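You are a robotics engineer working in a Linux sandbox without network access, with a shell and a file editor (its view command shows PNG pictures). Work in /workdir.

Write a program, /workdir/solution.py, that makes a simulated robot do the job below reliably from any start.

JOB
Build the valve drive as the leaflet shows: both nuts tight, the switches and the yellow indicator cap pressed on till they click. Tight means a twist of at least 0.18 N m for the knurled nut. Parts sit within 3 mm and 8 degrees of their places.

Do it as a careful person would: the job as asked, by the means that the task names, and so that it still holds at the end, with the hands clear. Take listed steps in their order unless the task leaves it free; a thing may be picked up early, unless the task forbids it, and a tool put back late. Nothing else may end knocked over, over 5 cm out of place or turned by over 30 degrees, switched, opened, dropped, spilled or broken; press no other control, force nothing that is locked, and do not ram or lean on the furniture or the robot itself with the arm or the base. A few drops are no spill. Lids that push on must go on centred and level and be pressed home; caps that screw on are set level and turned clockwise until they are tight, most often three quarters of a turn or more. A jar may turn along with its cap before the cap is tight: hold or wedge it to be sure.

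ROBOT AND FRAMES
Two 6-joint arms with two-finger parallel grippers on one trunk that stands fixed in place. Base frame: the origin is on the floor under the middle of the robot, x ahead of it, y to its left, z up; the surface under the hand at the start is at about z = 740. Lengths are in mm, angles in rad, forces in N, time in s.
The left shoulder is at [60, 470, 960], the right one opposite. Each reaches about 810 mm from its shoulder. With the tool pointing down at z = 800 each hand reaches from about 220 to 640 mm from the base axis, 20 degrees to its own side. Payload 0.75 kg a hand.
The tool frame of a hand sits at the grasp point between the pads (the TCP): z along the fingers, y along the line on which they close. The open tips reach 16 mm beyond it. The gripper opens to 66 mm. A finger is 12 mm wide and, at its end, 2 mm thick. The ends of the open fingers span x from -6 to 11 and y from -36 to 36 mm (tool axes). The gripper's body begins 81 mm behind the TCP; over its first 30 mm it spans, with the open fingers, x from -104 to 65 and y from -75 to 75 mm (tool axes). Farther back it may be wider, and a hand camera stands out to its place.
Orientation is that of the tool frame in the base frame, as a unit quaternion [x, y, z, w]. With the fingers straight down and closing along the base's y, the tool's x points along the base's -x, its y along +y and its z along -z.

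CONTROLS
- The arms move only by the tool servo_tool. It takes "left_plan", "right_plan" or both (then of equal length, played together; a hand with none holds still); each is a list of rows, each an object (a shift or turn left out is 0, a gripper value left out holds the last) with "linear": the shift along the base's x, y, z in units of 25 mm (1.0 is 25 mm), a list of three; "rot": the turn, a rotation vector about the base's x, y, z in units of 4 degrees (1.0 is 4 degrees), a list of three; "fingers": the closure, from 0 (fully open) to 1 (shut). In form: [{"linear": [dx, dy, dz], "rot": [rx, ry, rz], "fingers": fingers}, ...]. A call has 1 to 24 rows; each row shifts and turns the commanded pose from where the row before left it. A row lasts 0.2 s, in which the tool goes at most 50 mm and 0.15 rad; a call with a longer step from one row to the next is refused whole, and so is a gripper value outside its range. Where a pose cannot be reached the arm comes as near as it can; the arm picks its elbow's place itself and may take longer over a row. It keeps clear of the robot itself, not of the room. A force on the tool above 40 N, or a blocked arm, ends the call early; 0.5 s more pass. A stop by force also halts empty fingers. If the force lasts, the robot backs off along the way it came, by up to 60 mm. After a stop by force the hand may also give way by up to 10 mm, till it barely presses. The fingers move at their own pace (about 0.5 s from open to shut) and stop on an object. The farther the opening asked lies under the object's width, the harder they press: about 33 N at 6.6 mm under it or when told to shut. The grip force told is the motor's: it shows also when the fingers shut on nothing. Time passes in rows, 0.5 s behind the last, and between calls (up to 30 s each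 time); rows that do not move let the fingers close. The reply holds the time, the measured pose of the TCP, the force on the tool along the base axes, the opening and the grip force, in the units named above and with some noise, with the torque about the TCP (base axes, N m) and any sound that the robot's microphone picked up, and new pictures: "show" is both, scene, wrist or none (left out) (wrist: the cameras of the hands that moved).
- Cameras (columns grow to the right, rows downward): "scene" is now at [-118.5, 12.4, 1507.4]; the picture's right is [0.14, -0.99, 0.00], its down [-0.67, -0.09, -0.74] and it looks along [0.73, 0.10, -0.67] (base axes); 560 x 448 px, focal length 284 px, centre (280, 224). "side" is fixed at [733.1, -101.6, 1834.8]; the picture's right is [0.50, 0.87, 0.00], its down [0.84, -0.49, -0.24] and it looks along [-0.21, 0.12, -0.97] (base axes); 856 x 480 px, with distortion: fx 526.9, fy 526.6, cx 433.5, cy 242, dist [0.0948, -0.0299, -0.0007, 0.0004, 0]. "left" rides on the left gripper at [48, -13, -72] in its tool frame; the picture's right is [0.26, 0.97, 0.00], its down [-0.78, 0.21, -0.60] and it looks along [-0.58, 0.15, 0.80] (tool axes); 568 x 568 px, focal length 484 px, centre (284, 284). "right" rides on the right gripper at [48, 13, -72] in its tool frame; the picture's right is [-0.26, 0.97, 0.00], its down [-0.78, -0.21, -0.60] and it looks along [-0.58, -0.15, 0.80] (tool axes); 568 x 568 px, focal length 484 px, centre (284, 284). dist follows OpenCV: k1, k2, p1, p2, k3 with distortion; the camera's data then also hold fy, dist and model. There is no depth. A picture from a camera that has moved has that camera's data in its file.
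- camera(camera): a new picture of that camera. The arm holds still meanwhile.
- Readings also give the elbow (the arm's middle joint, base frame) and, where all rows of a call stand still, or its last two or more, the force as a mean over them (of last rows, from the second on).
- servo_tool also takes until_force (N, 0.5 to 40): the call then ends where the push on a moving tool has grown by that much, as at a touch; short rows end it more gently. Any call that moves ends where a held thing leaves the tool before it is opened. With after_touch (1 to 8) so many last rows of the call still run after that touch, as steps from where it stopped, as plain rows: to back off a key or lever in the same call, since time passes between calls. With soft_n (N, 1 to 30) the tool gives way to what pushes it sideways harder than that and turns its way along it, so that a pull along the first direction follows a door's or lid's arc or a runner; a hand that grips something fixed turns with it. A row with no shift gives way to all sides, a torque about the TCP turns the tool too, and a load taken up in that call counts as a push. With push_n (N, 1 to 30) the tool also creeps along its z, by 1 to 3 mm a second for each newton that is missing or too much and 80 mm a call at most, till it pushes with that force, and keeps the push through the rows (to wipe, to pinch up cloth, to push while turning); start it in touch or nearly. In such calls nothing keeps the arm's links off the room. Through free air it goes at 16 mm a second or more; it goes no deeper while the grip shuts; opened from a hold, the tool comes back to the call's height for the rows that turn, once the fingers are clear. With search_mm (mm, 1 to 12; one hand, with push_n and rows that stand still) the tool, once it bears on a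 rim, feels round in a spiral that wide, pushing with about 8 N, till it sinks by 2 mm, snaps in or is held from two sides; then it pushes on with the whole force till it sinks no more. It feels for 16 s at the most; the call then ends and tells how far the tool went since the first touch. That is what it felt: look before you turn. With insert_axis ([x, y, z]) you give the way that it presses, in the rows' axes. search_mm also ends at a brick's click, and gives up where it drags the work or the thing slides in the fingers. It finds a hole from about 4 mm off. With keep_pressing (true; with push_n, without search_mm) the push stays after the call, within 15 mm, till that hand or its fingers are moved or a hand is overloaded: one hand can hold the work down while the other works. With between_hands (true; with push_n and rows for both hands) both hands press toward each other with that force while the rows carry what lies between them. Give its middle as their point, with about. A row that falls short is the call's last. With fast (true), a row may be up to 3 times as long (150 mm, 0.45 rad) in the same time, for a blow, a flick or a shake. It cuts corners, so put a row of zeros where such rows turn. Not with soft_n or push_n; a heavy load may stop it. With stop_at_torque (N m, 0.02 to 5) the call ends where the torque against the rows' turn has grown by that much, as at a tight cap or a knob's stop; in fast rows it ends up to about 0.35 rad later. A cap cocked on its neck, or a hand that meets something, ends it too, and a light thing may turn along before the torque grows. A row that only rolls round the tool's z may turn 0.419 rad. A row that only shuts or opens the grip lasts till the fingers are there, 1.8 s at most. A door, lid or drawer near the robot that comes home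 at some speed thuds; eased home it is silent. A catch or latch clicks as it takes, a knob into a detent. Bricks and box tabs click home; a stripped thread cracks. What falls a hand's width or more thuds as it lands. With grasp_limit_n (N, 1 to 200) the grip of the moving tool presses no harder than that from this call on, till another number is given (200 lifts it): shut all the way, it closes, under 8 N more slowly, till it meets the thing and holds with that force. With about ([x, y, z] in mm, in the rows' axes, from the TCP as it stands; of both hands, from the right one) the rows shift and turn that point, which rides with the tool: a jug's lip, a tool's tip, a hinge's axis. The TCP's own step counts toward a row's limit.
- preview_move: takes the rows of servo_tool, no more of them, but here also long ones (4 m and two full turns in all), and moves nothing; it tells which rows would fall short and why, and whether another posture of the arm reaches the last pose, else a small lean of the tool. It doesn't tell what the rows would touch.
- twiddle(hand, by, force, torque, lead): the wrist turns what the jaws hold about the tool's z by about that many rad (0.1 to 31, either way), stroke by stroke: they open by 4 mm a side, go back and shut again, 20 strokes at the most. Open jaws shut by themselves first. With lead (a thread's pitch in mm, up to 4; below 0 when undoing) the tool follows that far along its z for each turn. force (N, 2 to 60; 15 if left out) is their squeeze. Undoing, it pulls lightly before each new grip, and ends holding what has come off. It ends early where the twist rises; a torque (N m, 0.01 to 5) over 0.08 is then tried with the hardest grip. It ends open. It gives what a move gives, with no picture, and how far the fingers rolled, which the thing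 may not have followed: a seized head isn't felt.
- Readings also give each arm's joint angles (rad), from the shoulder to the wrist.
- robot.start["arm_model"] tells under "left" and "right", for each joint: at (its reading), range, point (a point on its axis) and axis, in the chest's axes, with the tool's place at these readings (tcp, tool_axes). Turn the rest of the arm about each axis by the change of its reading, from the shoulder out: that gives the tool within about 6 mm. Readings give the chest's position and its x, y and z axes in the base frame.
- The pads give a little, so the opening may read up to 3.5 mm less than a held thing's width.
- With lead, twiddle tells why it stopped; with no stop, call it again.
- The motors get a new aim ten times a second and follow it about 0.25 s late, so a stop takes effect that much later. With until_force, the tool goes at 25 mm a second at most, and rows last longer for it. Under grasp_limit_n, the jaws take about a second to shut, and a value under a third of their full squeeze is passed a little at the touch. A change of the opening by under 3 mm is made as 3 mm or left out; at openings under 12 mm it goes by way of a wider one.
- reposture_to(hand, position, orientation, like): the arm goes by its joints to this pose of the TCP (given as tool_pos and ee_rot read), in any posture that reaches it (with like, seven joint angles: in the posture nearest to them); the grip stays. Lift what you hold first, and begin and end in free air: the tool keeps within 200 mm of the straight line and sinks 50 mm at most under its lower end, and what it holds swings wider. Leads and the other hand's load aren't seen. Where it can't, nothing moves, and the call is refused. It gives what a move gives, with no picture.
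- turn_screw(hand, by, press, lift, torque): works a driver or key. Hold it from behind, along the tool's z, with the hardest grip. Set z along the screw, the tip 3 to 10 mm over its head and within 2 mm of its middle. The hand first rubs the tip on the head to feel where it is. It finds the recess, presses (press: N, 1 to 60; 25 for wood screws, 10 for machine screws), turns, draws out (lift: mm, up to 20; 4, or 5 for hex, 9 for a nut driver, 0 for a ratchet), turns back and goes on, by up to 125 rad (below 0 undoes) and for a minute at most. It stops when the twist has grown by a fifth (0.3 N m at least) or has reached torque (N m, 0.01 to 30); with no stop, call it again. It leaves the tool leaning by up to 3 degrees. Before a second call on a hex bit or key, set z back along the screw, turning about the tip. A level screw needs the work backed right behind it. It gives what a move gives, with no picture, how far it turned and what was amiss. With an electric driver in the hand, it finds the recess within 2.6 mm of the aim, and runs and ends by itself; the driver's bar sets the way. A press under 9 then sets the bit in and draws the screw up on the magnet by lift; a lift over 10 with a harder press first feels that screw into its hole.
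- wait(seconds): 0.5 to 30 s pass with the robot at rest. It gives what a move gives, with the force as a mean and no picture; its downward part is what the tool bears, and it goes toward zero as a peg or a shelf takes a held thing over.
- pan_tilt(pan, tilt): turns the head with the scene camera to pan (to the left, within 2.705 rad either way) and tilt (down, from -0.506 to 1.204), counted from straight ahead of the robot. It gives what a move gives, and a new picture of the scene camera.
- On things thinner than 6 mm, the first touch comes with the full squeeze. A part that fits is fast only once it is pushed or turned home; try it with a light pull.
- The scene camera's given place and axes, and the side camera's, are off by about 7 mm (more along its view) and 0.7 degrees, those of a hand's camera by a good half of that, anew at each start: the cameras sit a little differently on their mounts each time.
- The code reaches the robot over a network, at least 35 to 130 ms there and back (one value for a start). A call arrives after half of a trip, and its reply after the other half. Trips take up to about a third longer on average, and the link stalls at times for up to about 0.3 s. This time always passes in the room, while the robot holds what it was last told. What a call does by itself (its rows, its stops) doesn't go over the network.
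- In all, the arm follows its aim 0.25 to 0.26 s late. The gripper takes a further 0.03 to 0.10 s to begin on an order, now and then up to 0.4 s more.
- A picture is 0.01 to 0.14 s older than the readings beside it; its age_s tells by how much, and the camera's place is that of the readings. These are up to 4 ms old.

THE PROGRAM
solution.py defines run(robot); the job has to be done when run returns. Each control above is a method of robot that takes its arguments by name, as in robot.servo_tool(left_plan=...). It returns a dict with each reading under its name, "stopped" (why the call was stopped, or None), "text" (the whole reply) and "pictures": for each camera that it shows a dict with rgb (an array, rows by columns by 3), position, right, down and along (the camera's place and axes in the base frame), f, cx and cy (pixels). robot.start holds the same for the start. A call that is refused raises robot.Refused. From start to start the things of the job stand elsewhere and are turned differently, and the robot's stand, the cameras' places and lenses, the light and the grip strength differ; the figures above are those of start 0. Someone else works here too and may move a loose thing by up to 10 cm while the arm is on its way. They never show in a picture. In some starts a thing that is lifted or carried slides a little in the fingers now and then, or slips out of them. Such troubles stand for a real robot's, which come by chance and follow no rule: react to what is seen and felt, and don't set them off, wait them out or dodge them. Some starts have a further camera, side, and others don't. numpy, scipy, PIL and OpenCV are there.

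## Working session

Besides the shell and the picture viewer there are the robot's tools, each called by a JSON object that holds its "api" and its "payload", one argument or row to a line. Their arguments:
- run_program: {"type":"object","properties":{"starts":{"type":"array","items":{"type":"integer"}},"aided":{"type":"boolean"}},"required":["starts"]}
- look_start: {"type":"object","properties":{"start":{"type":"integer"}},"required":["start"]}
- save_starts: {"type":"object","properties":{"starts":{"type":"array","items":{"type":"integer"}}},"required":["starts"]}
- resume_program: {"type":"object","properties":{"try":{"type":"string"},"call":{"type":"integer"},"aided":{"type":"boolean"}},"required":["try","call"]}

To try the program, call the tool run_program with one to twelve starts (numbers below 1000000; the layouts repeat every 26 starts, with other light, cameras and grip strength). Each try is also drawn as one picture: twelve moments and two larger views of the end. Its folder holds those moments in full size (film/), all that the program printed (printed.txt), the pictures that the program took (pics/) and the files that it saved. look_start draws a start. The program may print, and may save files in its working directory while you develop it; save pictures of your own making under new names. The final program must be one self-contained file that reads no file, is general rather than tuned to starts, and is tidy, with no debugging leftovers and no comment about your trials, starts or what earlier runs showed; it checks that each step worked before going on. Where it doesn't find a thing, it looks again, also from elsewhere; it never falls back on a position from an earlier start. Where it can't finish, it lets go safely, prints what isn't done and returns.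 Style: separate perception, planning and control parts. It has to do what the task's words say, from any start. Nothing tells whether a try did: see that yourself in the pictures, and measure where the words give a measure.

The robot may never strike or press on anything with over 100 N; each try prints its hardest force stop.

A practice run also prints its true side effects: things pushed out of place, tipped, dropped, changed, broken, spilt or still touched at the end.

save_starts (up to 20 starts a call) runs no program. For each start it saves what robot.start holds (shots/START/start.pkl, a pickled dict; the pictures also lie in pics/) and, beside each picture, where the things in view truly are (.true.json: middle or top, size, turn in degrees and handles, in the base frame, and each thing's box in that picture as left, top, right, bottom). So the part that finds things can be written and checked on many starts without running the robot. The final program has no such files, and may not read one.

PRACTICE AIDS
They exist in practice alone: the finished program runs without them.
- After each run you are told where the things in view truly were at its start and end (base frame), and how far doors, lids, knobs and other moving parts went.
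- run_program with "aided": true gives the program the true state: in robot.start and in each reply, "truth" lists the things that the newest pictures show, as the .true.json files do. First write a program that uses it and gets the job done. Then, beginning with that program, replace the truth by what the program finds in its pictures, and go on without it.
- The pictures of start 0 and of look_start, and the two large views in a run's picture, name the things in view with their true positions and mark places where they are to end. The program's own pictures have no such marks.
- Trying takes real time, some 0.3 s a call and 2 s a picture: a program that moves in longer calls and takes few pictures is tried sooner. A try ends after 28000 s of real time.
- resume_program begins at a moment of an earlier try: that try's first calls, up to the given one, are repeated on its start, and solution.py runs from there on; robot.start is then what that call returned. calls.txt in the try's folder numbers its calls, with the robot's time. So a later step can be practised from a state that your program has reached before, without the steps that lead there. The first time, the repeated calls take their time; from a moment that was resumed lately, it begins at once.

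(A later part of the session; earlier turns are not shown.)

```bash
cd /workdir; cat src/s40_finding.py src/s42_spotting.py src/s45_planning.py
```

```text
from s38_room import *  # LINK

# =====================================================================================
# Perception: finding the furniture of the job
# =====================================================================================


def trays_in_overview(picture):
    """Rough poses of the two blue trays in the scene camera's picture, by side."""
    grid = np.stack(np.meshgrid(np.arange(picture.width), np.arange(picture.height)), -1)
    points = picture.on_level(grid, BENCH_Z + 7)
    ahead = (np.abs(points[..., 0] - 540) < 330) & (np.abs(points[..., 1]) < 750)
    blueness = np.median(picture.colour[ahead & (np.abs(points[..., 0] - 560) < 120)], 0) - picture.colour
    blue = (ahead & (blueness[..., 2] + 0.5 * blueness[..., 1] > 0.2)).astype(np.uint8)
    count, labels, stats, _ = cv2.connectedComponentsWithStats(cv2.morphologyEx(blue, cv2.MORPH_CLOSE, np.ones((3, 3))))
    trays = []
    for label in 1 + np.argsort(-stats[1:, cv2.CC_STAT_AREA])[:2]:
        centre, sides, angle = cv2.minAreaRect(points[labels == label][:, :2].astype(np.float32))
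        if min(sides) > 120:
            trays.append(pose([*centre, BENCH_Z], rot_z(wrap(angle * DEG, np.pi / 2))))
    return dict(zip(HANDS, sorted(trays, key=lambda T: -T[1, 3]))) if len(trays) == 2 else {}


def leaflet_in_overview(picture, casting):
    """The leaflet's pose, corrected by where the same picture puts the casting."""
    yaw = heading(casting[:3, 0])
    seen = sweep(picture, casting_body(), casting[:3, 3], (54, 54), 3, [yaw], 2, 1)
    drift = casting[:3, 3] - seen[0][:3, 3] if seen else np.zeros(3)
    body, fits = leaflet_body(), []
    spread = picture.spread([8, 8, 4], np.array([1, 2, 2]) * DEG)
    for T in sweep(picture, body, casting[:3, 3] + [210, 0, 0], (140, 230), 7, np.arange(-30, 31, 2.5) * DEG, 2):
        expected = inv(picture.camera) @ T
        fits.append(refine(picture, body, expected, expected, spread, (4, 3)))
    best = max(fits, key=lambda fit: fit.agreement, default=None)
    return shifted(picture.camera @ best.pose, drift) if best and best.agreement > 0.55 else None


def casting_in(picture, body, centre, rng):
    """The best fit of the casting within 130 mm of a point."""
    spread, fits = picture.spread([7, 7, 9], 2.5 * DEG), []
    for T in sweep(picture, body, centre, (130, 130), 6.5, np.arange(0, 180, 4) * DEG, 6):
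        for turn in (0, np.pi):
            fits.append(locate(picture, body, inv(picture.camera) @ T @ pose(R=rot_z(turn)), spread, rng, 2))
    return max(fits, key=lambda fit: fit.agreement * min(fit.support, 250), default=Fit(None))
from s40_finding import *  # LINK

# =====================================================================================
# Perception: finding the loose parts by colour and outline
# =====================================================================================

# Hue and its tolerance (degrees), and the ranges of saturation and log brightness, against the bench's grey.
COLOURS = {"brass": (74, 5, (0.42, 0.74), (-1.2, 0.8)), "yellow": (81, 5, (0.64, 1.5), (-1.2, 0.8)),
           "orange": (54, 9, (0.36, 1.3), (-1.3, 0.8)), "red": (28, 10, (0.45, 1.4), (-1.5, 0.5)),
           "green": (174, 12, (0.27, 0.9), (-1.6, 0.5)), "teal": (209, 11, (0.14, 0.9), (-1.4, 0.4)),
           "beige": (73, 22, (0.07, 0.22), (-0.6, 0.8)), "white": (0, 400, (-1, 0.07), (-0.3, 0.9)),
           "black": (0, 400, (-1, 0.1), (-3.0, -0.55))}
FOUND, SURE = 0.58, 0.68             # agreements from which a fit counts, and needs no second look
MAP_PITCH = 1.5          # mm per pixel of a rectified map
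SWITCH_LIES = ([pose()] + [pose([0, 8, 5.7], rot_x(np.pi / 2)), pose([0, -8, 5.7], rot_x(-np.pi / 2))]
               + [pose(R=rot_z(turn)) @ pose([-8, 0, 13.75], rot_y(np.pi / 2)) for turn in (0, np.pi)])


def bench_grey(picture):
    colours = picture.colour[::4, ::4].reshape(-1, 3)
    colours = colours[(np.abs(colours[:, 1:]) < 0.14).all(1)]
    return np.median(colours[colours[:, 0] > np.percentile(colours[:, 0], 90) - 0.4], 0)


def likeness(colours, name):
    """How well colours, taken against the bench's grey, match a named one (0 to 1)."""
    hue, tolerance, saturations, brightnesses = COLOURS[name]

    def within(value, bounds, soft):
        return np.clip(np.minimum(value - bounds[0], bounds[1] - value) / soft + 0.5, 0, 1)
    off = wrap(np.arctan2(colours[..., 2], colours[..., 1]) / DEG - hue, 360)
    return (within(off, (-tolerance, tolerance), 4) * within(colours[..., 0], brightnesses, 0.2)
            * within(np.hypot(colours[..., 1], colours[..., 2]), saturations, 0.06)).astype(np.float32)


def colour_match(picture, kind, T):
    """How well the kind's coloured marks show at pose T (camera frame), going by the worst one in view."""
    matches = []
    for name, points in kind.marks:
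        points = points[~kind.body.hides(points, inv(T)[:3, 3], -0.4)]
        seen = apply(T, points)
        seen = seen[picture.shows(seen)]
        if len(seen) >= 3:
            colours = picture.sample(picture.colour, picture.project(seen)[None])[0] - picture.grey
            matches.append(float(likeness(colours, name).mean()))
    return min(matches, default=0.5)


def fit_part(picture, kind, expected, covariance, rng, keep=2):
    """A part's fit near its expected pose (camera frame); the agreement also reflects its colours."""
    fit = locate(picture, kind.body, expected, covariance, rng, keep)
    if kind in (MOTOR, *GEARS[1:], WHEEL):      # their teeth blur, but their colours are telling
        fit.agreement **= 0.5
    fit.agreement *= min(1.0, 0.25 + 1.25 * colour_match(picture, kind, fit.pose))
    if not kind.copies:
        fit.pose = fit.pose @ pose(R=rot_z(heading(fit.pose[:3, :3].T @ expected[:3, 0])))
    return fit


class LevelMap:
    """The picture laid out flat on a level plane of the room."""

    def __init__(self, picture, z):
        self.picture, self.z = picture, z
        corners = picture.on_level([(u, v) for u in (0, picture.width) for v in (0, picture.height)], z)[:, :2]
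        below = picture.camera[:2, 3]
        self.low, high = np.maximum(corners.min(0), below - 450), np.minimum(corners.max(0), below + 450)
        xs, ys = (np.arange(a, b, MAP_PITCH) for a, b in zip(self.low, high))
        grid = np.stack(np.broadcast_arrays(xs[None], ys[:, None], z), -1)
        self.pixels = picture.project(apply(inv(picture.camera), grid)).astype(np.float32)

    def of(self, image):
        return cv2.remap(image, self.pixels[..., 0], self.pixels[..., 1], cv2.INTER_LINEAR)

    def point(self, column_row):
        return np.r_[self.low + MAP_PITCH * np.asarray(column_row, float), self.z]

    @staticmethod
    def ring_mean(image, inner, outer):
        span = np.arange(-int(outer / MAP_PITCH) - 1, int(outer / MAP_PITCH) + 2) * MAP_PITCH
        radius = np.hypot(span, span[:, None])
        kernel = ((radius >= inner) & (radius <= outer)).astype(np.float32)
        return cv2.filter2D(image, -1, kernel / kernel.sum(), borderType=cv2.BORDER_CONSTANT)


def open_bench(picture, room):
    """Mask of the pixels that show neither the fingers, the casting, the leaflet nor the far room."""
    coarse = np.stack(np.meshgrid(np.arange(2, picture.width, 4), np.arange(2, picture.height, 4)), -1)
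    points = picture.on_level(coarse.reshape(-1, 2), BENCH_Z + 1)
    free = picture.shows(apply(inv(picture.camera), points), 0) & (np.abs(points[:, 0] - 530) < 330)
    for thing in room.things():
        if thing.kind is None and thing not in room.trays.values():
            back = inv(thing.pose)
            free[free] = ~thing.body.hides(apply(back, points[free]), apply(back, picture.camera[:3, 3]), 2)
    return cv2.resize(free.reshape(coarse.shape[:2]).astype(np.float32), (picture.width, picture.height))


def face_centres(picture, kind, alike, count):
    """Points of the room at which the kind's round face stands out most."""
    height, radius, bore = kind.face
    flat = LevelMap(picture, BENCH_Z + 3 + height)
    slope = np.sqrt((picture.slope_u ** 2 + picture.slope_v ** 2).sum(-1))
    edges, alike = flat.of(slope / (slope + 1.5 * EDGE_CONTRAST)), flat.of(alike)
    merit = flat.ring_mean(alike, bore, radius)
    if kind.colour == "white":
        merit *= 1.5 * (flat.ring_mean(edges, radius, radius + 2) - flat.ring_mean(edges, radius + 5, radius + 8)
                        + flat.ring_mean(edges, 2, 7) / 2)
    else:
        merit -= 0.7 * flat.ring_mean(alike, kind.radius + 2, kind.radius + 6)
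    if bore > 4:
        merit -= 0.25 * flat.ring_mean(alike, 0, bore - 2)
    for _ in range(count):
        _, best, _, at = cv2.minMaxLoc(merit)
        if best < 0.3:
            break
        cv2.circle(merit, at, int(1.1 * kind.radius / MAP_PITCH), 0, -1)
        yield flat.point(at)


def weights_round(picture, image, centre, radii):
    """Angles round a point of the room, and the image's mean along each over these radii."""
    angles = np.arange(72) * 5 * DEG
    points = centre + np.asarray(radii)[:, None, None] * np.c_[np.cos(angles), np.sin(angles), 0 * angles]
    return angles, picture.sample(image, picture.project(apply(inv(picture.camera), points))).mean(0)


def plate_guesses(picture, alike):
    flat = LevelMap(picture, BENCH_Z + 18)
    label = cv2.morphologyEx((flat.of(alike) > 0.4).astype(np.uint8), cv2.MORPH_CLOSE, np.ones((5, 5)))
    for outline in cv2.findContours(label, cv2.RETR_EXTERNAL, cv2.CHAIN_APPROX_NONE)[0]:
        centre, sides, angle = cv2.minAreaRect(outline)
        if 38 < max(sides) * MAP_PITCH < 75 and 3 < min(sides) * MAP_PITCH < 12:
            yaw = (angle + 90 * (sides[1] > sides[0])) * DEG
            yield [pose(flat.point(centre), rot_z(yaw + turn)) @ pose([-np.mean(LABEL_X), -np.mean(LABEL_Y), -PLATE])
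                   for turn in (0, np.pi)]


def guesses(picture, room, kind, alike):
    """For each likely place of a part of this kind, the poses in which it may be lying there."""
    if kind is TOP_PLATE:
        yield from plate_guesses(picture, alike)
        return
    for centre in face_centres(picture, kind, alike, 4):
        centre = picture.on_level(picture.project(apply(inv(picture.camera), centre)), room.floor(centre) + kind.face[0])
        lies, yaw = [pose()], 0.0
        if kind in CAMS:
            angles, weights = weights_round(picture, alike, centre, (12.5, 13.5, 14.5))
            yaw = np.angle(weights ** 2 @ np.exp(1j * angles)) + np.pi / 2
        elif kind is CAP:
            angles, weights = weights_round(picture, alike, centre, (4, 6, 8))
            yaw = np.angle((1 - weights) @ np.exp(2j * angles)) / 2
        elif kind is SWITCH:
            angles, weights = weights_round(picture, alike, centre, (9, 11, 13, 15))
            lies, yaw = SWITCH_LIES, np.angle(weights @ np.exp(2j * angles)) / 2
        yield [pose(centre - kind.face[0] * Z, rot_z(yaw)) @ lie for lie in lies]


def may_be_propped(room, part):
    rim = apply(part.pose, part.corners)
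    props = [thing for thing in room.things() if thing.kind in (None, TOP_PLATE) and thing is not part]
    return any(thing.body.distance(apply(inv(thing.pose), rim)).min() < 2 for thing in props)


def levelled(part):
    """The part's pose, turned about its middle so that the face which is lowest lies flat."""
    axes = part.pose[:3, :3].T
    up = axes[np.argmax(np.abs(axes[:, 2]))]
    return turned(part.pose, shortest_turn(up * np.sign(up[2]), Z), part.middle)


def refit(picture, room, part, rng, shift=4.0, turn=5 * DEG):
    """Fit a loose part near where it is believed to be: lying flat, unless it fits clearly better tilted."""
    kind = part.kind
    yaw = turn if kind.copies else max(kind.yaw_period / 2.5, 0.01)

    def near(T, height, tilt):
        expected = inv(picture.camera) @ T
        spread = picture.spread([shift, shift, height], [tilt, tilt, yaw])
        return fit_part(picture, kind, expected, carried(spread, -expected[:3, 2] * kind.height / 2), rng)
    if kind is TOP_PLATE:
        return near(part.pose, 1 + shift, 0.7 * shift * DEG)
    flat = levelled(part)
    hover = apply(flat, part.corners)[:, 2].min() - room.floor(part.middle)
    if abs(hover) < 4.5:
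        sight = part.middle - picture.camera[:3, 3]
        fit = near(shifted(flat, -hover * sight / min(sight[2], -0.4 * norm(sight))), 0.6, 1.0 * DEG)
    if abs(hover) >= 4.5 or fit.agreement < 0.8:
        free = near(flat, 2.5, 1.0 * DEG)
        fit = free if abs(hover) >= 4.5 or free.agreement > fit.agreement + 0.05 else fit
    if norm(gap(levelled(part), part.pose)[3:]) > 3 * DEG or may_be_propped(room, part):
        tilted = near(part.pose, 4, 12 * DEG)
        fit = tilted if tilted.agreement > fit.agreement + 0.04 else fit
    return fit


def spot_parts(picture, room, kinds, rng):
    """Add the parts of these kinds that the picture shows to the room, or improve those known already."""
    free, colours = open_bench(picture, room), picture.colour - picture.grey
    for kind in kinds:
        for poses in guesses(picture, room, kind, likeness(colours, kind.colour) * free):
            shift, turn = (7, 3 * DEG) if kind is TOP_PLATE else (2.5, 12 * DEG)
            trials = [Thing(kind.body, T, kind) for T in poses]
            fit = max((refit(picture, room, trial, rng, shift, turn) for trial in trials), key=lambda fit: fit.agreement)
            whole = picture.shows(apply(fit.pose, trials[0].corners)).mean()
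            if fit.agreement > FOUND and whole > 0.6:
                room.note(Thing(kind.body, picture.camera @ fit.pose, kind, fit.agreement * (0.5 + whole / 2)))
from s42_spotting import *  # LINK

# =====================================================================================
# Planning: grasps, chains of regrasps, routes and viewpoints
# =====================================================================================

PICK_GAP, RELEASE_GAP, STROKE_GAP = 4.5, 3.0, 5.0        # between an opened finger and the part
LOOK_BACK = 42.0                         # from a grasp to the pose that looks at it
REGRASP = 3.0                            # cost of one more move, in units of strain


class Grasps:
    """All grasps of a kind of part: tool poses in its frame, by grasp and by symmetric copy."""

    def __init__(self, kind):
        count = kind.copies or 36
        copies = np.array([pose(R=rot_z(2 * np.pi * i / count)) for i in range(count)])
        leans = range(-100, 101, 5) if kind is SWITCH else range(-32, 57, 4)
        _, body_points = gripper_points("left", 0)
        rows = []
        for azimuths, width, points in kind.holds:
            for azimuth, lean, (rank, point) in itertools.product(azimuths, leans, enumerate(points)):
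                R = tool_axes(azimuth * DEG, lean * DEG)
                T = pose(point + 5 * abs(np.sin(lean * DEG)) * Z - R @ TIP, R)
                if kind.body.distance(apply(T, body_points)).min() > 8:
                    rows.append((copies @ T, width, (lean / 35) ** 2 + 0.5 * rank))
        self.poses, self.widths, self.costs = map(np.array, zip(*rows))


grasps_of = functools.lru_cache(None)(Grasps)


def backed_off(tools, distance=LOOK_BACK):
    """Tool poses moved away from a part, half upward and half backward."""
    way = Z - tools[..., :3, 2]
    tools = tools.copy()
    tools[..., :3, 3] += distance * way / np.maximum(np.linalg.norm(way, axis=-1, keepdims=True), 1e-6)
    return tools


def centred(in_hand, planned):
    """Where closing fingers bring a part: the grasp's errors across the fingers are squeezed out."""
    error = gap(in_hand, planned)
    centre = apply(in_hand, apply(inv(planned), TIP))
    T = turned(in_hand, -error[3:] * [1, 0, 1], centre)
    return shifted(T, -centre[1] * Y)


def spread_out(tools, points):
    return points @ np.swapaxes(tools[..., :3, :3], -1, -2) + tools[..., None, :3, 3]


class Transfer:
    """One hand takes the part with a grasp and sets it down, on its seat or on the bench."""

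    def __init__(self, hand, width, grasp, goal, seated):
        self.hand, self.width, self.grasp, self.goal, self.seated = hand, width, grasp, goal, seated


class Planner:
    def __init__(self, room):
        self.room = room
        self.shunned = []                # (hand, tool pose) at which something has gone wrong

    def strain(self, hand, tools, lenient=False):
        cost = strain(hand, tools, self.room.calibration.offsets(hand), 1.15 if lenient else 1.0)
        for T in (T for shunned_hand, T in self.shunned if shunned_hand == hand):
            near = np.linalg.norm(tools[..., :3, 3] - T[:3, 3], axis=-1) < 12
            cost = cost + 2.0 * (near & ((tools[..., :3, :3] * T[:3, :3]).sum((-1, -2)) > 1 + 2 * np.cos(20 * DEG)))
        return cost

    def crowding(self, hand, tools, width, finger_gap, without, lenient=False):
        """Cost of how near the gripper comes to other things at each of these poses, shut and opened."""
        fingers = np.vstack([gripper_points(hand, width + 2 * gap)[0][:60] for gap in (0, finger_gap)]
                            + [gripper_points(hand, width + 2 * finger_gap)[0][60:]])
        by_fingers = self.room.clearance(spread_out(tools, fingers), without).min(-1)
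        by_body = self.room.clearance(spread_out(tools, gripper_points(hand, width)[1]), without).min(-1)
        cost = (np.maximum(5 - by_fingers, 0) / 2.2) ** 2 + (np.maximum(18 - by_body, 0) / 7) ** 2
        return np.where((by_fingers > 0.6 - lenient) & (by_body > 6 - 2 * lenient), cost, np.inf)

    def efforts(self, hand, part, T, finger_gap=None):
        """Cost of each grasp on the part at pose T; without a finger gap, other things are ignored."""
        grasps = grasps_of(part.kind)
        tools = T @ grasps.poses
        cost = self.strain(hand, tools) + 0.3 * self.strain(hand, backed_off(tools))
        lowest = spread_out(tools, np.array([(64, 0, -71), (-108, 0, -99), (34, 75, -80), (34, -75, -80)]))
        lowest = lowest[..., 2].min(-1) - BENCH_Z - TRAY_FLOOR
        tips = spread_out(tools, TIP + np.array([(-5, 0, 0), (5, 0, 0)]))[..., 2].min(-1)
        cost += (np.maximum(20 - lowest, 0) / 8) ** 2
        cost[(lowest < 7) | (tips < self.room.floor(T[:3, 3]) + 0.5) | (tools[..., 2, 2] > -0.45)] = np.inf
        if finger_gap is not None:
            for width in np.unique(grasps.widths):
                chosen = np.isfinite(cost) & (grasps.widths == width)[:, None]
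                cost[chosen] += self.crowding(hand, tools[chosen], width, finger_gap, part)
        return cost

    def resting_poses(self, part):
        """Poses in which the part could be set down among the trays and the casting; the plate may span rims."""
        room, kind, spans = self.room, part.kind, part.kind is TOP_PLATE
        known = [*room.trays.values(), Thing(room.assembly, room.calibration.casting())]
        outline = ConvexHull(np.vstack([apply(thing.pose, thing.corners)[:, :2] for thing in known]))

        def beyond(points):
            return (points[..., :2] @ outline.equations[:, :2].T + outline.equations[:, 2]).max(-1)

        def free(points):
            if not spans:
                return room.clearance(points, part)
            lifted = points + (BENCH_Z + TRAY_RIM + 9 - points[..., 2:]) * Z
            return np.minimum(room.clearance(points, part, *room.trays.values()), 3.3 * room.clearance(lifted, part) - 12)
        grid = lattice(*(np.arange(a, b, 14) for a, b in zip(outline.min_bound, outline.max_bound)), [BENCH_Z])
        grid = grid[beyond(grid) < -6]
        room_left = free(np.stack([grid + z * Z for z in (7, 20, 35)])).min(0)
        reach = np.array([np.linalg.norm(grid[:, :2] - SHOULDER[hand][:2], axis=1) for hand in HANDS])
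        merit = room_left - np.maximum(reach.max(0) - 600, 0) / 10 - np.maximum(reach.min(0) - 480, 0) / 10
        merit[room_left < min(kind.radius + 7, 15 if spans else FAR)] = -np.inf
        faces = SWITCH_LIES[:2] if kind is SWITCH else [pose()]
        yaws = np.arange(0, 2 * np.pi, np.pi / 6) if kind.copies else [0.0]
        footprint = lattice(np.linspace(-110, 110, 23), (-26, -13, 0, 13, 26), [0]) if spans else part.corners
        poses = []
        while len(poses) < 12 * len(yaws) * len(faces) and np.isfinite(merit.max()):
            spot = grid[np.argmax(merit)]
            merit[np.linalg.norm(grid - spot, axis=1) < 55] = -np.inf
            candidates = np.array([pose(spot, rot_z(yaw)) @ face for yaw in yaws for face in faces])
            for T in candidates:
                T[2, 3] += room.support(apply(T, footprint)) - BENCH_Z
            points = spread_out(candidates, footprint)
            poses += list(candidates[(beyond(points).max(1) < 70) & (free(points).min(-1) > 7)])
        return poses

    def transfer(self, part, seat, hands=HANDS, direct=True):
        """The first move of the cheapest chain that brings the part to its seat, or None."""
        poses, exact = [part.pose, seat], {}
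        best = self._chain(part, poses, hands, exact, direct)
        if best is None or best[0] > 2 * REGRASP:
            poses += self.resting_poses(part)
            best = self._chain(part, poses, hands, exact, direct)
        if best is None:
            return None
        _, (_, there, hand, index) = best
        grasps = grasps_of(part.kind)
        take, leave = (grasps.poses[index, np.argmin(exact[i, hand][index])] for i in (0, there))
        return Transfer(hand, grasps.widths[index], take, poses[there] @ leave @ inv(take), there == 1)

    def _chain(self, part, poses, hands, exact, direct):
        """Cheapest way of up to three moves from pose 0 to pose 1; collisions are tested only as needed."""
        costs = grasps_of(part.kind).costs
        table = np.array([[(exact[i, hand] if (i, hand) in exact else self.efforts(hand, part, T)).min(1)
                           for hand in hands] for i, T in enumerate(poses)], np.float32) + costs.astype(np.float32) / 2
        table[1] += costs / 2
        table = table.reshape(len(poses), -1)
        moves = np.array([(table + row).min(1) for row in table]) + REGRASP
        while True:
            np.fill_diagonal(moves, np.inf)
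            moves[0, 1] = moves[0, 1] if direct else np.inf
            onward = np.minimum(moves[:, 1], (moves + moves[:, 1]).min(1))
            onward[:2] = np.inf, 0
            first = int(np.argmin(moves[0] + onward))
            total = moves[0, first] + onward[first]
            if not np.isfinite(total):
                return None
            chain = [0, first]
            if first != 1:
                chain += [1] if moves[first, 1] <= onward[first] else [int(np.argmin(moves[first] + moves[:, 1])), 1]
            legs = [(a, b, *divmod(int(np.argmin(table[a] + table[b])), len(costs))) for a, b in zip(chain, chain[1:])]
            untested = {(i, h) for a, b, h, _ in legs for i in (a, b) if (i, hands[h]) not in exact}
            if not untested:
                a, b, h, index = legs[0]
                return total, (a, b, hands[h], index)
            for i, h in untested:
                exact[i, hands[h]] = self.efforts(hands[h], part, poses[i], RELEASE_GAP if i == 1 else PICK_GAP)
                table[i, h * len(costs):(h + 1) * len(costs)] = exact[i, hands[h]].min(1) + costs / (1 + (i != 1))
                moves[i] = moves[:, i] = (table + table[i]).min(1) + REGRASP

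    def can_grip(self, hand, tool, width, finger_gap, part):
        crowding = self.crowding(hand, tool[None], width, finger_gap, part, True)[0]
        return bool(np.isfinite(self.strain(hand, tool, True) + crowding))

    def placement(self, hand, part, in_hand, width, goals, finger_gap):
        """Of these poses for a held part and their symmetric copies, the easiest one, or None."""
        copies = part.kind.copies or 72
        goals = np.array([goal @ pose(R=rot_z(2 * np.pi * i / copies)) for goal in goals for i in range(copies)])
        tools = goals @ inv(in_hand)
        cost = self.strain(hand, tools, True) + 0.3 * self.strain(hand, backed_off(tools), True)
        cost[tools[:, 2, 2] > -0.35] = np.inf
        easiest = [i for i in np.argsort(cost)[:150] if np.isfinite(cost[i])]
        if not easiest:
            return None
        cost = cost[easiest] + self.crowding(hand, tools[easiest], width, finger_gap, part, True)
        return goals[easiest[np.argmin(cost)]] if np.isfinite(cost.min()) else None

    def stroke(self, nut, place):
        """The hand, the grasp and the clockwise angle of the best stroke for screwing a nut down, or None."""
        count, best = 120, (0.0, None)
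        for hand, lean in itertools.product(HANDS, range(0, 69, 4)):
            R = tool_axes(0, lean * DEG)
            grasp = pose((4.5 + 7.5 * np.sin(lean * DEG)) * Z - R @ TIP, R)
            grasps = np.array([pose(R=rot_z(-2 * np.pi * i / count)) for i in range(count)]) @ grasp
            cost = self.strain(hand, place @ grasps)
            easy = cost < 2.2
            if easy.sum() * (1 - lean / 130) <= best[0]:
                continue
            cost[easy] += self.crowding(hand, place @ grasps[easy], NUT_WIDTH, STROKE_GAP, nut)
            for first in np.flatnonzero(cost < 2.6):
                run = np.roll(cost, -first)[:count * 5 // 6]
                length = int(np.argmax(np.r_[run > 2.6, True]))
                merit = (length - 1) * (1 - lean / 130) / (1 + 0.3 * run[:length].mean())
                if length > 4 and merit > best[0]:
                    best = merit, (hand, grasps[first], 2 * np.pi * (length - 1) / count)
        return best[1]

    def pressing(self, part):
        """The hand, its pose in the part's frame and its lowest point, to press a part home from above; or None."""
        height, opening, azimuths = PRESSED[part.kind]
        options = []
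        for hand, (rank, azimuth), lean in itertools.product(HANDS, enumerate(azimuths), range(-24, 49, 8)):
            R, point = tool_axes(azimuth * DEG, lean * DEG), TIP + 4.5 * np.sign(lean) * X
            T = pose(height * Z - R @ point, R)
            cost = self.strain(hand, part.pose @ T) + 0.3 * self.strain(hand, backed_off(part.pose @ T))
            if np.isfinite(cost):
                cost += self.crowding(hand, (part.pose @ T)[None], opening, 0, part)[0]
                options.append((cost + (lean / 25) ** 2 + 0.15 * rank * (part.kind is SWITCH), (hand, T, point)))
        cost, best = min(options, key=lambda option: option[0], default=(np.inf, None))
        return best if np.isfinite(cost) else None

    def lookout(self, hand, tool, opening):
        """A free pose behind a grasp from which to look at it, and the widest free opening there."""
        for distance, wide in itertools.product((LOOK_BACK, 58, 75), (FULL_OPENING, opening)):
            T = backed_off(tool, distance)
            skin = apply(T, np.vstack(gripper_points(hand, round(wide))))
            if np.isfinite(self.strain(hand, T)) and self.room.clearance(skin).min() > 9:
                return T, wide
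        return backed_off(tool), opening

    def viewpoint(self, hand, target, distance, lean=-10 * DEG, turn=0.0, lowest=BENCH_Z + 90):
        """A free tool pose whose camera sees the target past the fingertips, as near as may be to the wish."""
        mount = nominal_mount(hand)[:3, 3]
        aim = mount + distance * unit(np.array([-0.41, -mount[1] / 110, 0.91]))
        wishes = sorted(itertools.product(range(9), (0, -1, 1, -2, 2, -3, 3)), key=lambda w: w[0] + 1.3 * abs(w[1]))
        axes = [tool_axes(bearing(hand, target) + turn + 0.3 * b, lean + 0.13 * a) for a, b in wishes]
        tools = np.array([pose(target - R @ aim, R) for R in axes])
        points = np.vstack(gripper_points(hand, FULL_OPENING))
        for T in tools[self.strain(hand, tools) < 0.8]:
            skin = apply(T, points)
            if skin[:, 2].min() > lowest and self.room.clearance(skin).min() > 20:
                return T
        return None

    def route(self, hand, start, goal, points, without):
        """Joint angles of a way on which these points of the tool pass over everything, or None."""
        offsets = self.room.calibration.offsets(hand)

        def lowest_clearance(a, b):
            count = int(np.abs(b - a).max() / 0.03) + 2
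            skin = spread_out(np.array([forward(hand, q + offsets) for q in np.linspace(a, b, count)]), points)
            return np.minimum(self.room.clearance(skin, without), skin[..., 2] - BENCH_Z - TRAY_FLOOR).min(1)

        def raised(q, height):
            T = forward(hand, q + offsets)
            wrist = wrist_of(hand, T)
            lift = (height - apply(T, TIP)[2]) / norm(wrist[:2])
            return inverse(hand, shifted(T, rot(unit(np.cross(wrist, Z)) * lift) @ wrist - wrist)) - offsets
        straight = lowest_clearance(start, goal)
        if straight.min() >= min(22, straight[0] - 1, straight[-1] - 1) and np.median(straight) >= 22:
            return [goal]
        top = max(apply(forward(hand, q + offsets), TIP)[2] for q in (start, goal))
        for lift in (0, 20, 40, 65, 95, 130, 170):
            a, b = raised(start, top + lift), raised(goal, top + lift)
            if lowest_clearance(a, b).min() >= 22:
                return [a, b, goal]
        return None
```

```bash
cd /workdir; cat src/s50_arm.py src/s55_eyes.py
```

```text
from s45_planning import *  # LINK

# =====================================================================================
# Control: one arm, moved in spite of its friction and sag
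# =====================================================================================

ROW_TURN = 0.14          # the most that a plain row turns the tool


def log(*a):  # LINK
    pass  # LINK


class Setback(Exception):
    """A move did not go as planned, and its step has to be taken up anew."""


class Arm:
    """Turns true poses into servo rows, and learns how far each joint lags its command."""

    def __init__(self, robot, hand, planner):
        self.robot, self.hand, self.planner = robot, hand, planner
        self.room, self.calibration = planner.room, planner.room.calibration
        self.other = None
        self.bias = np.zeros((2, 6))               # what lag_of misses, for falling and for rising angles
        self.held, self.width = None, 0.0
        self.gripped = self.in_hand = None         # its pose in the tool frame, as gripped and as last seen
        self.stopped, self.clicked = None, False
        self.read(robot.start)
        self.anchor()

    def read(self, reply):
        hand = self.hand
        reading = pose(reply[hand + "_tool_pos"], Rotation.from_quat(reply[hand + "_ee_rot"]).as_matrix())
        self.joints = inverse(hand, reading)
        self.opening = float(reply[hand + "_gripper_width"])
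        self.force = np.array(reply[hand + "_force"], float)
        self.torque = np.array(reply[hand + "_wrist_torque"], float)

    def anchor(self):
        """The robot has set the commanded pose itself, to about where the arm is."""
        self.command, self.synced = forward(self.hand, self.joints + self.lead(self.joints, 0)), False

    def take(self, reply):
        self.stopped = reply["stopped"]
        self.clicked |= any(sound in str(reply.get("heard")) for sound in ("snap", "click"))
        for arm in (self, self.other):
            arm.read(reply)
            if self.stopped:
                arm.anchor()
        part = self.held
        if part:
            part.pose = self.tool @ self.in_hand
            if self.opening < self.width - 5:
                self.held = None
                self.room.lose(part)
                raise Setback("the %s slipped out of the fingers" % part.kind.name)

    @property
    def tool(self):
        return self.calibration.tool(self.hand, self.joints)

    def joints_for(self, T):
        return inverse(self.hand, T) - self.calibration.offsets(self.hand)

    def sync(self):
        """Make the command known again after the robot has changed it. Only in free air."""
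        if self.synced:
            return
        goal = forward(self.hand, self.joints + self.lead(self.joints, 0))
        try:
            reply = self.robot.reposture_to(hand=self.hand, position=goal[:3, 3].tolist(),
                                            orientation=Rotation.from_matrix(goal[:3, :3]).as_quat().tolist(),
                                            like=np.insert(self.joints, 2, 0.0).tolist())
        except self.robot.Refused:
            log("sync refused")  # LINK
            return
        self.command, self.synced = goal, True
        self.other.anchor()
        self.take(reply)

    def play(self, commands, opening=None, **options):
        """Send one row for each commanded pose; False if the robot stopped early."""
        for first in range(0, len(commands), 24):
            rows = []
            for command in commands[first:first + 24]:
                step = gap(command, self.command)
                rows.append({"linear": (step[:3] / 25).tolist(), "rot": (step[3:] / (4 * DEG)).tolist()})
                self.command = command
            if opening is not None and first == 0:
                rows[0]["fingers"] = float(np.clip(1 - opening / FULL_OPENING, 0, 1))
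            try:
                self.take(self.robot.servo_tool(**{self.hand + "_plan": rows}, **options))
            except self.robot.Refused as refusal:
                self.anchor()
                raise Setback("the robot refused a move: %s" % refusal) from None
            if self.stopped:
                return False
        return True

    def grip(self, opening):
        return self.play([self.command], opening)

    def spaced(self, joint_path, stride, swing=ROW_TURN):
        """Commanded poses along a path of commanded joint angles, at most a stride and a swing apart."""
        fine = [self.command]
        joint_path = [inverse(self.hand, self.command)] + list(joint_path)
        for a, b in zip(joint_path, joint_path[1:]):
            count = int(np.abs(b - a).max() / 0.02) + 1
            fine += [forward(self.hand, a + (b - a) * (i + 1) / count) for i in range(count)]
        steps = np.array([gap(b, a) for a, b in zip(fine, fine[1:])])
        way = np.r_[0, np.cumsum(np.maximum(np.linalg.norm(steps[:, :3], axis=1) / stride,
                                            np.linalg.norm(steps[:, 3:], axis=1) / swing) + 1e-9)]
        commands = []
        for mark in np.linspace(0, way[-1], int(way[-1]) + 2)[1:]:
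            i = min(np.searchsorted(way, mark) - 1, len(steps) - 1)
            commands.append(nudged(fine[i], steps[i] * (mark - way[i]) / (way[i + 1] - way[i])))
        return commands

    def lead(self, joints, sense):
        """Command minus angle of joints that are moving in this sense (-1 to 1)."""
        sag, friction = lag_of(joints)
        return sag + self.bias.mean(0) + sense * (friction + (self.bias[1] - self.bias[0]) / 2)

    def leaning(self):
        """In which sense the command is now drawing each joint, as a share of its friction."""
        sag, friction = lag_of(self.joints)
        return (inverse(self.hand, self.command) - self.joints - sag - self.bias.mean(0)) / friction

    def led(self, joint_path):
        """The commands that take the joints along the path, each led by its lag; and how each moved last."""
        resting = np.clip(self.leaning(), -0.8, 0.8)
        reached, commands, sense = self.joints.copy(), [], np.zeros(6)
        for joints in joint_path:
            sense = np.where(np.abs(joints - reached) > 1e-3, np.sign(joints - reached), sense)
            moving = (np.abs(joints - reached) > 1e-3) | ((joints - reached) * sense > 0)
            reached = np.where(moving, joints, reached)
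            commands.append(reached + self.lead(reached, np.where(sense != 0, sense, resting)))
        return commands, sense

    def follow(self, joint_path, stride=45.0, opening=None, free=True, swing=ROW_TURN, rest=0, **options):
        """Move through joint angles. In free air, the error at the end teaches the lag."""
        before = self.joints
        commands, sense = self.led(joint_path)
        commands = self.spaced(commands, stride, swing)
        last = gap(commands[-1], ([self.command] + commands)[-2])
        rest = max(rest, int(np.searchsorted([5, 14, 25], max(norm(last[:3]), 200 * norm(last[3:])))))
        if swing > ROW_TURN:
            options["fast"] = True
        if not self.play(commands + commands[-1:] * rest, opening, **options):
            return False
        if free:
            short = sense * (joint_path[-1] - self.joints) > 0
            slid = short | (sense * (self.joints - before) > 2e-3) | ((sense != 0) & (len(joint_path) > 1))
            surprise = slid * (inverse(self.hand, self.command) - self.joints - self.lead(self.joints, sense))
            shares = 0.65 + 0.35 * np.outer([-1, 1], sense)
            self.bias = 0.98 * self.bias + 0.3 * shares * np.clip(surprise, -0.008, 0.008)
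            if np.abs(surprise[:5]).max() > 0.028:
                log("surprise", surprise * 1e3)  # LINK
                self.synced = False
        return True

    def push(self, force, point, at=None, stride=8.0):
        """Press a point of the tool against what it touches (at this tool pose), with a force in the room's axes."""
        joints = self.joints if at is None else self.joints_for(at)
        T, J = forward(self.hand, joints + self.calibration.offsets(self.hand), True)
        give = J.T @ np.r_[force, np.cross(T[:3, :3] @ point, force)] / STIFFNESS
        goal = joints + give + self.lead(joints, np.clip(give / lag_of(joints)[1] * 3, -1, 1))
        commands = self.spaced([goal], stride)
        return self.play(commands + commands[-1:])

    def straight(self, goal):
        """Joint angles along the straight way to a pose."""
        start = self.tool
        step = gap(goal, start)
        count = int(max(norm(step[:3]) / 8, norm(step[3:]) / 0.08)) + 1
        return [self.joints_for(nudged(start, step * (i + 1) / count)) for i in range(count)]

    def move(self, goal, stride=25.0, opening=None, free=True):
        return self.follow(self.straight(goal), stride, opening, free)

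    def skin(self, opening):
        """Points on the gripper and on what it holds (tool frame)."""
        points = list(gripper_points(self.hand, round(opening)))
        if self.held:
            points.append(apply(self.in_hand, np.vstack([self.held.corners, self.held.body.points[::3]])))
        return np.vstack(points)

    def travel(self, goal, opening=None):
        """Go to a pose over everything that is in the way."""
        for _ in range(2):
            self.sync()
            skin = self.skin(max(self.opening, opening or 0))
            path = self.planner.route(self.hand, self.joints, self.joints_for(goal), skin, self.held)
            if path is None:
                raise Setback("no free way for the %s hand" % self.hand)
            if not self.follow(path, opening=opening):
                raise Setback("the %s hand was stopped on its way" % self.hand)
            if self.synced:
                break

    def settle(self, goal, point=TIP, side=0.7, height=1.5, turn=1.0 * DEG, tries=2):
        """Bring a point of the tool onto its place under goal, by the joints that stick least."""
        scale = 1 / np.array([side, side, height, turn, turn, turn])
        for attempt in range(tries + 1):
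            T, J = forward(self.hand, self.joints + self.calibration.offsets(self.hand), True)
            J[:3] -= skew(T[:3, :3] @ point) @ J[3:]
            error = np.r_[apply(goal, point) - apply(T, point), gap(goal, T)[3:]] * scale
            if max(norm(error[:2]), abs(error[2]), norm(error[3:])) < 1:
                return True
            if attempt == tries:
                return False
            lead = self.leaning()
            options = []
            for used in ([0, 3, 4, 5], [0, 2, 3, 4, 5], [0, 1, 3, 4, 5], [0, 1, 2, 3, 4, 5]):
                A = J[:, used] * scale[:, None]
                change = np.zeros(6)
                change[used] = np.linalg.solve(A.T @ A + np.eye(len(used)) / 0.05 ** 2, A.T @ error)
                reversals = (change * lead < 0) @ [0, 0.9, 0.35, 0, 0, 0]
                options.append((norm(error - (J @ change) * scale) + reversals + 0.1 * len(used), change))
            if not self.follow([self.joints + min(options, key=lambda option: option[0])[1]]):
                return False

    def picture(self):
        """A new picture of this hand's camera, placed by the calibration."""
        picture = Picture(self.robot.camera(camera=self.hand)["pictures"][self.hand])
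        self.joints = inverse(self.hand, picture.reading @ inv(nominal_mount(self.hand)))
        picture.hand, picture.joints = self.hand, self.joints
        self.calibration.drift(self.hand, self.joints)
        mount = self.calibration.mount(self.hand)
        picture.camera = self.tool @ mount
        picture.blockers.append((finger_solids(self.opening), inv(mount), 0.6))
        return picture


def both_arms(robot, planner):
    left, right = (Arm(robot, hand, planner) for hand in HANDS)
    left.other, right.other = right, left
    return {"left": left, "right": right}
from s50_arm import *  # LINK

# =====================================================================================
# Control: looking round
# =====================================================================================

SCAN_PATTERN = ((0, 0), (0, -120), (0, 120), (-95, 100), (-95, -100), (95, 0), (95, 130), (95, -130), (0, 240), (-170, 0))
PARKED = {hand: pose([300, -480 * SIDE[hand], 1010], tool_axes(0)) for hand in HANDS}


class Eyes:
    """Takes the hands' cameras to where they are needed and keeps the room up to date."""

    def __init__(self, robot, arms, planner):
        self.robot, self.arms, self.planner = robot, arms, planner
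        self.room, self.calibration = planner.room, planner.room.calibration
        self.rng = np.random.default_rng(0)
        self.greys = {hand: [] for hand in HANDS}

    def use(self, hand):
        """This hand's arm, with the other one out of its way."""
        for other in self.arms.values():
            if other.hand != hand:
                self.park(other)
        return self.arms[hand]

    def park(self, arm):
        if norm(arm.tool[:3, 3] - PARKED[arm.hand][:3, 3]) > 60:
            arm.travel(PARKED[arm.hand])

    def snap(self, arm):
        picture = arm.picture()
        greys = self.greys[arm.hand]
        if len(greys) < 5:
            greys.append(bench_grey(picture))
        picture.grey = np.median(greys, 0)
        return picture

    def around(self, picture, subject=None):
        """The picture with everything but the subject (by default the casting) known to be in front."""
        back = inv(picture.camera)
        others = [thing for thing in self.room.things()
                  if thing is not subject and (subject or thing.body is not self.room.assembly)]
        return picture.screened(picture.blockers + [(thing.body, back @ thing.pose, -0.4) for thing in others
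                                                    if norm(thing.pose[:3, 3] - picture.camera[:3, 3]) < 450])

    def view(self, hand, target, distance, **wishes):
        """A picture of a point with open fingers, or None if the hand cannot get one."""
        T = self.planner.viewpoint(hand, np.asarray(target, float), distance, **wishes)
        if T is None:
            return None
        arm = self.use(hand)
        arm.travel(T, FULL_OPENING)
        return self.snap(arm)

    def learn_fingers(self, picture):
        arm = self.arms[picture.hand]
        expected = inv(self.calibration.mount(arm.hand))
        spread = carried(spread_of(3.5, 0.35 * DEG), expected[:3, 3])
        fit = locate(picture.screened([]), fingers_body(arm.opening), expected, spread, self.rng)
        if fit.agreement > 0.55:
            self.calibration.saw_fingers(arm.hand, fit)
        return fit.agreement > 0.55

    def learn_casting(self, picture):
        """Fit the casting in a picture and correct the calibration by it."""
        expected, covariance = self.calibration.expect(picture.hand, picture.joints)
        fit = locate(self.around(picture), self.room.assembly, expected, 1.5 * covariance, self.rng)
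        good = fit.agreement > 0.55 and fit.support > 40
        log("casting", good, fit.agreement, fit.support, (picture.camera[:3, :3] @ gap(fit.pose, expected).reshape(2, 3).T).T.ravel() * [1, 1, 1, 57, 57, 57])  # LINK
        if good:
            self.calibration.saw_casting(picture.hand, picture.joints, fit)
            picture.camera = self.calibration.camera(picture.hand, picture.joints)
        return good

    def overview(self, attempt):
        pan, tilt = ((0.0, 0.75), (0.15, 0.68), (-0.15, 0.82))[attempt]
        return Picture(self.robot.pan_tilt(pan=pan, tilt=tilt)["pictures"]["scene"])

    def find_casting(self, guess):
        for aside in (0, 110, -110):
            centre = guess + aside * Y
            for hand in sorted(HANDS, key=lambda hand: SIDE[hand] * centre[1]):
                picture = self.view(hand, centre, 330, lean=0.0, lowest=BENCH_Z + 150)
                fit = casting_in(picture, self.room.assembly, centre, self.rng) if picture else Fit(None)
                if fit.agreement > 0.65 and fit.support > 130:
                    self.calibration.set_casting(picture.camera @ fit.pose)
                    self.calibration.saw_casting(hand, picture.joints, fit)
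                    self.room.casting_found = True
                    return hand
        raise Setback("the casting was not found")

    def calibrate(self, hand):
        """Look at the casting from several sides, which shows the zero errors of the joints."""
        centre, seen = self.calibration.casting()[:3, 3] + 40 * Z, 0
        for lean, turn, distance in ((0, 0, 300), (40, 25, 220), (15, -30, 220), (25, 0, 260), (10, 35, 260)):
            if seen < 3:
                picture = self.view(hand, centre, distance, lean=lean * DEG, turn=SIDE[hand] * turn * DEG,
                                    lowest=BENCH_Z + 125)
                seen += bool(picture and self.learn_casting(picture))

    def learn_tray(self, picture, tray, shift):
        spread = picture.spread([shift, shift, 2.5], np.array([0.5, 0.5, shift / 3]) * DEG)
        fit = locate(self.around(picture, tray), tray.body, inv(picture.camera) @ tray.pose, spread, self.rng, 2)
        if fit.agreement > 0.6 and fit.support > 25:
            T = picture.camera @ fit.pose
            tray.pose, tray.quality = pose([*T[:2, 3], BENCH_Z], rot_z(heading(T[:3, 0]))), fit.agreement

    def survey(self):
        """Find the furniture of the job and calibrate both hands."""
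        room = self.room
        for arm in self.arms.values():
            self.park(arm)
        for attempt in range(3):
            overview = self.overview(attempt)
            trays = trays_in_overview(overview)
            if trays:
                break
        else:
            raise Setback("the trays were not found")
        room.trays = {side: Thing(tray_body(side), pose(T[:3, 3])) for side, T in trays.items()}
        for arm in self.arms.values():
            if not self.learn_fingers(arm.picture()):
                picture = self.view(arm.hand, trays[arm.hand][:3, 3], 330, lowest=BENCH_Z + 150)
                if not (picture and self.learn_fingers(picture)):
                    raise Setback("the %s camera does not show its fingers" % arm.hand)
        first = self.find_casting((trays["left"][:3, 3] + trays["right"][:3, 3]) / 2 - 20 * X)
        casting = self.calibration.casting()
        leaflet = leaflet_in_overview(overview, casting)
        room.leaflet = Thing(leaflet_body(), pose(casting[:3, 3] + 175 * X) if leaflet is None else leaflet)
        for hand in sorted(HANDS, key=lambda hand: hand != first):
            self.calibrate(hand)
            self.scan(hand, [kind for kind in KINDS if kind.side == hand], room.trays[hand].pose[:3, 3], 3, 6)

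    def wanting(self, kinds):
        return [kind for kind in kinds
                if self.room.missing(kind) > 0 or any(part.quality < SURE for part in self.room.of_kind(kind))]

    def scan(self, side, kinds, centre, fewest, most, turn=0.0):
        """Look at the bench round a point till the parts of these kinds are found."""
        tray, taken = self.room.trays[side], 0
        for dx, dy in SCAN_PATTERN:
            if taken >= most or (taken >= fewest and not self.wanting(kinds)):
                break
            target = np.r_[centre[:2], BENCH_Z] + [dx, -SIDE[side] * dy, 0]
            hand = min(HANDS, key=lambda hand: norm(target - SHOULDER[hand]) - 80 * (hand == side))
            picture = self.view(hand, target, 310, turn=turn)
            if picture:
                taken += 1
                self.learn_tray(picture, tray, 4 if tray.quality else 12)
                spot_parts(picture, self.room, kinds if taken <= fewest else self.wanting(kinds), self.rng)

    def find(self, kind):
        """Look for a part: where it was last, then round its tray, the casting and the other tray."""
        room, last_seen = self.room, self.room.lost.pop(kind, None)
        places = [(kind.side, room.trays[kind.side].pose[:3, 3], 10, 0.0),
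                  (kind.side, self.calibration.casting()[:3, 3], 5, 0.0),
                  *((side, tray.pose[:3, 3], 5, 0.0) for side, tray in room.trays.items() if side != kind.side),
                  (kind.side, room.trays[kind.side].pose[:3, 3], 10, 35 * DEG * SIDE[kind.side])]
        if last_seen is not None:
            places.insert(0, (min(HANDS, key=lambda side: norm(room.trays[side].pose[:3, 3] - last_seen)), last_seen, 5, 0.0))
        wanted = len(room.of_kind(kind)) + (room.missing(kind) > 0)
        for side, centre, most, turn in places:
            if len(room.of_kind(kind)) < wanted:
                self.scan(side, [kind], centre, 1, most, turn)
        return len(room.of_kind(kind)) >= wanted

    def inspect(self, arm, part):
        """Take a close look at a loose part and its neighbours; False if it is not there."""
        room, picture = self.room, self.snap(arm)
        middle = part.middle
        for tray in room.trays.values():
            if norm(tray.pose[:3, 3] - middle) < 220:
                self.learn_tray(picture, tray, 3)
        for other in sorted(room.parts, key=lambda other: other is not part):
            if other is part or norm(other.middle - middle) < 80 + other.kind.radius:
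                view = self.around(picture, other)
                whole = view.shows(apply(inv(picture.camera) @ other.pose, other.corners + 2 * Z)).mean()
                fit = refit(view, room, other, self.rng) if other is part or whole > 0.6 else None
                if fit and fit.agreement > FOUND:
                    other.pose, other.quality = picture.camera @ fit.pose, max(fit.agreement, other.quality)
                elif other is part or (fit and whole > 0.9 and fit.agreement < 0.35):
                    room.lose(other)
        nearby = [kind for kind in KINDS if room.missing(kind) > 0]
        spot_parts(picture, room, nearby, self.rng)
        return part in room.parts

    def check_hold(self, arm, picture):
        """Measure how the held part sits between the fingers; False if it is not seen there."""
        kind, mount = arm.held.kind, self.calibration.mount(arm.hand)
        view, best = picture.screened(picture.blockers[:1]), Fit(None)
        for start, shift, swing in ((arm.gripped, 1.2, 1.5), (arm.in_hand, 4.0, 5.0), (arm.in_hand, 7.0, 20.0)):
            spread = spread_of([shift, 0.3 * shift, shift], np.array([0.7 * shift, swing, 0.8 * shift]) * DEG)
            spread = carried(spread, start[:3, 3] - TIP)
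            spread[3:, 3:] += np.outer(start[:3, 2], start[:3, 2]) * (0 if kind.copies else kind.yaw_period / 2.5) ** 2
            fit = fit_part(view, kind, inv(mount) @ start, rotated(spread, mount[:3, :3].T), self.rng, 3)
            best = fit if fit.agreement > best.agreement + 0.07 else best
            if best.agreement > 0.85 - 0.03 * shift:
                break
        log("in hand", best.agreement, None if best.pose is None else gap(mount @ best.pose, arm.gripped) * [1, 1, 1, 57, 57, 57], arm.opening)  # LINK
        if best.agreement > 0.5:
            arm.in_hand = mount @ best.pose
            arm.held.pose = arm.tool @ arm.in_hand
            if norm(gap(arm.in_hand, arm.gripped) * [1, 1, 1, 40, 40, 40]) > 3:
                arm.gripped = arm.in_hand
        return best.agreement > 0.5

    def seen_on_casting(self, picture, part, expected):
        """Fit the casting, and a part that was left on it at the expected pose (casting's frame)."""
        kind, best = part.kind, Fit(None)
        part.pose = self.calibration.casting() @ expected
        self.learn_casting(picture)
        part.pose = self.calibration.casting() @ expected
        view = self.around(picture, part)
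        for shift, height, tilt, yaw in ((0.5, 0.7, 0.6, 4), (0.6, 7, 1, 10), (3, 8, 6, 10)):
            yaw = yaw * DEG if kind.copies else max(kind.yaw_period / 2.5, 0.01)
            spread = picture.spread([shift, shift, height], [tilt * DEG, tilt * DEG, yaw])
            fit = fit_part(view, kind, inv(picture.camera) @ part.pose, spread, self.rng, 3)
            best = fit if fit.agreement > best.agreement + 0.06 else best
            if best.agreement > 0.8:
                break
        log("seen", best.agreement, None if best.pose is None else gap(self.room.on_casting(picture.camera @ best.pose), expected) * [1, 1, 1, 57, 57, 57])  # LINK
        if best.agreement > 0.5:
            part.pose = picture.camera @ best.pose
        return best.agreement > 0.5

    def check_on_casting(self, part, expected):
        """Look at a part that was left on the casting, if need be from elsewhere; it is lost if it does not show."""
        for arm in self.arms.values():
            if norm(apply(arm.tool, TIP) - part.middle) < 90 and self.seen_on_casting(self.snap(arm), part, expected):
                return
        for hand, turn in itertools.product(HANDS, (25, -25)):
            picture = self.view(hand, part.middle, 190, lean=10 * DEG, turn=turn * DEG, lowest=BENCH_Z + 110)
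            if picture and self.seen_on_casting(picture, part, expected):
                return
        self.room.lose(part)
```

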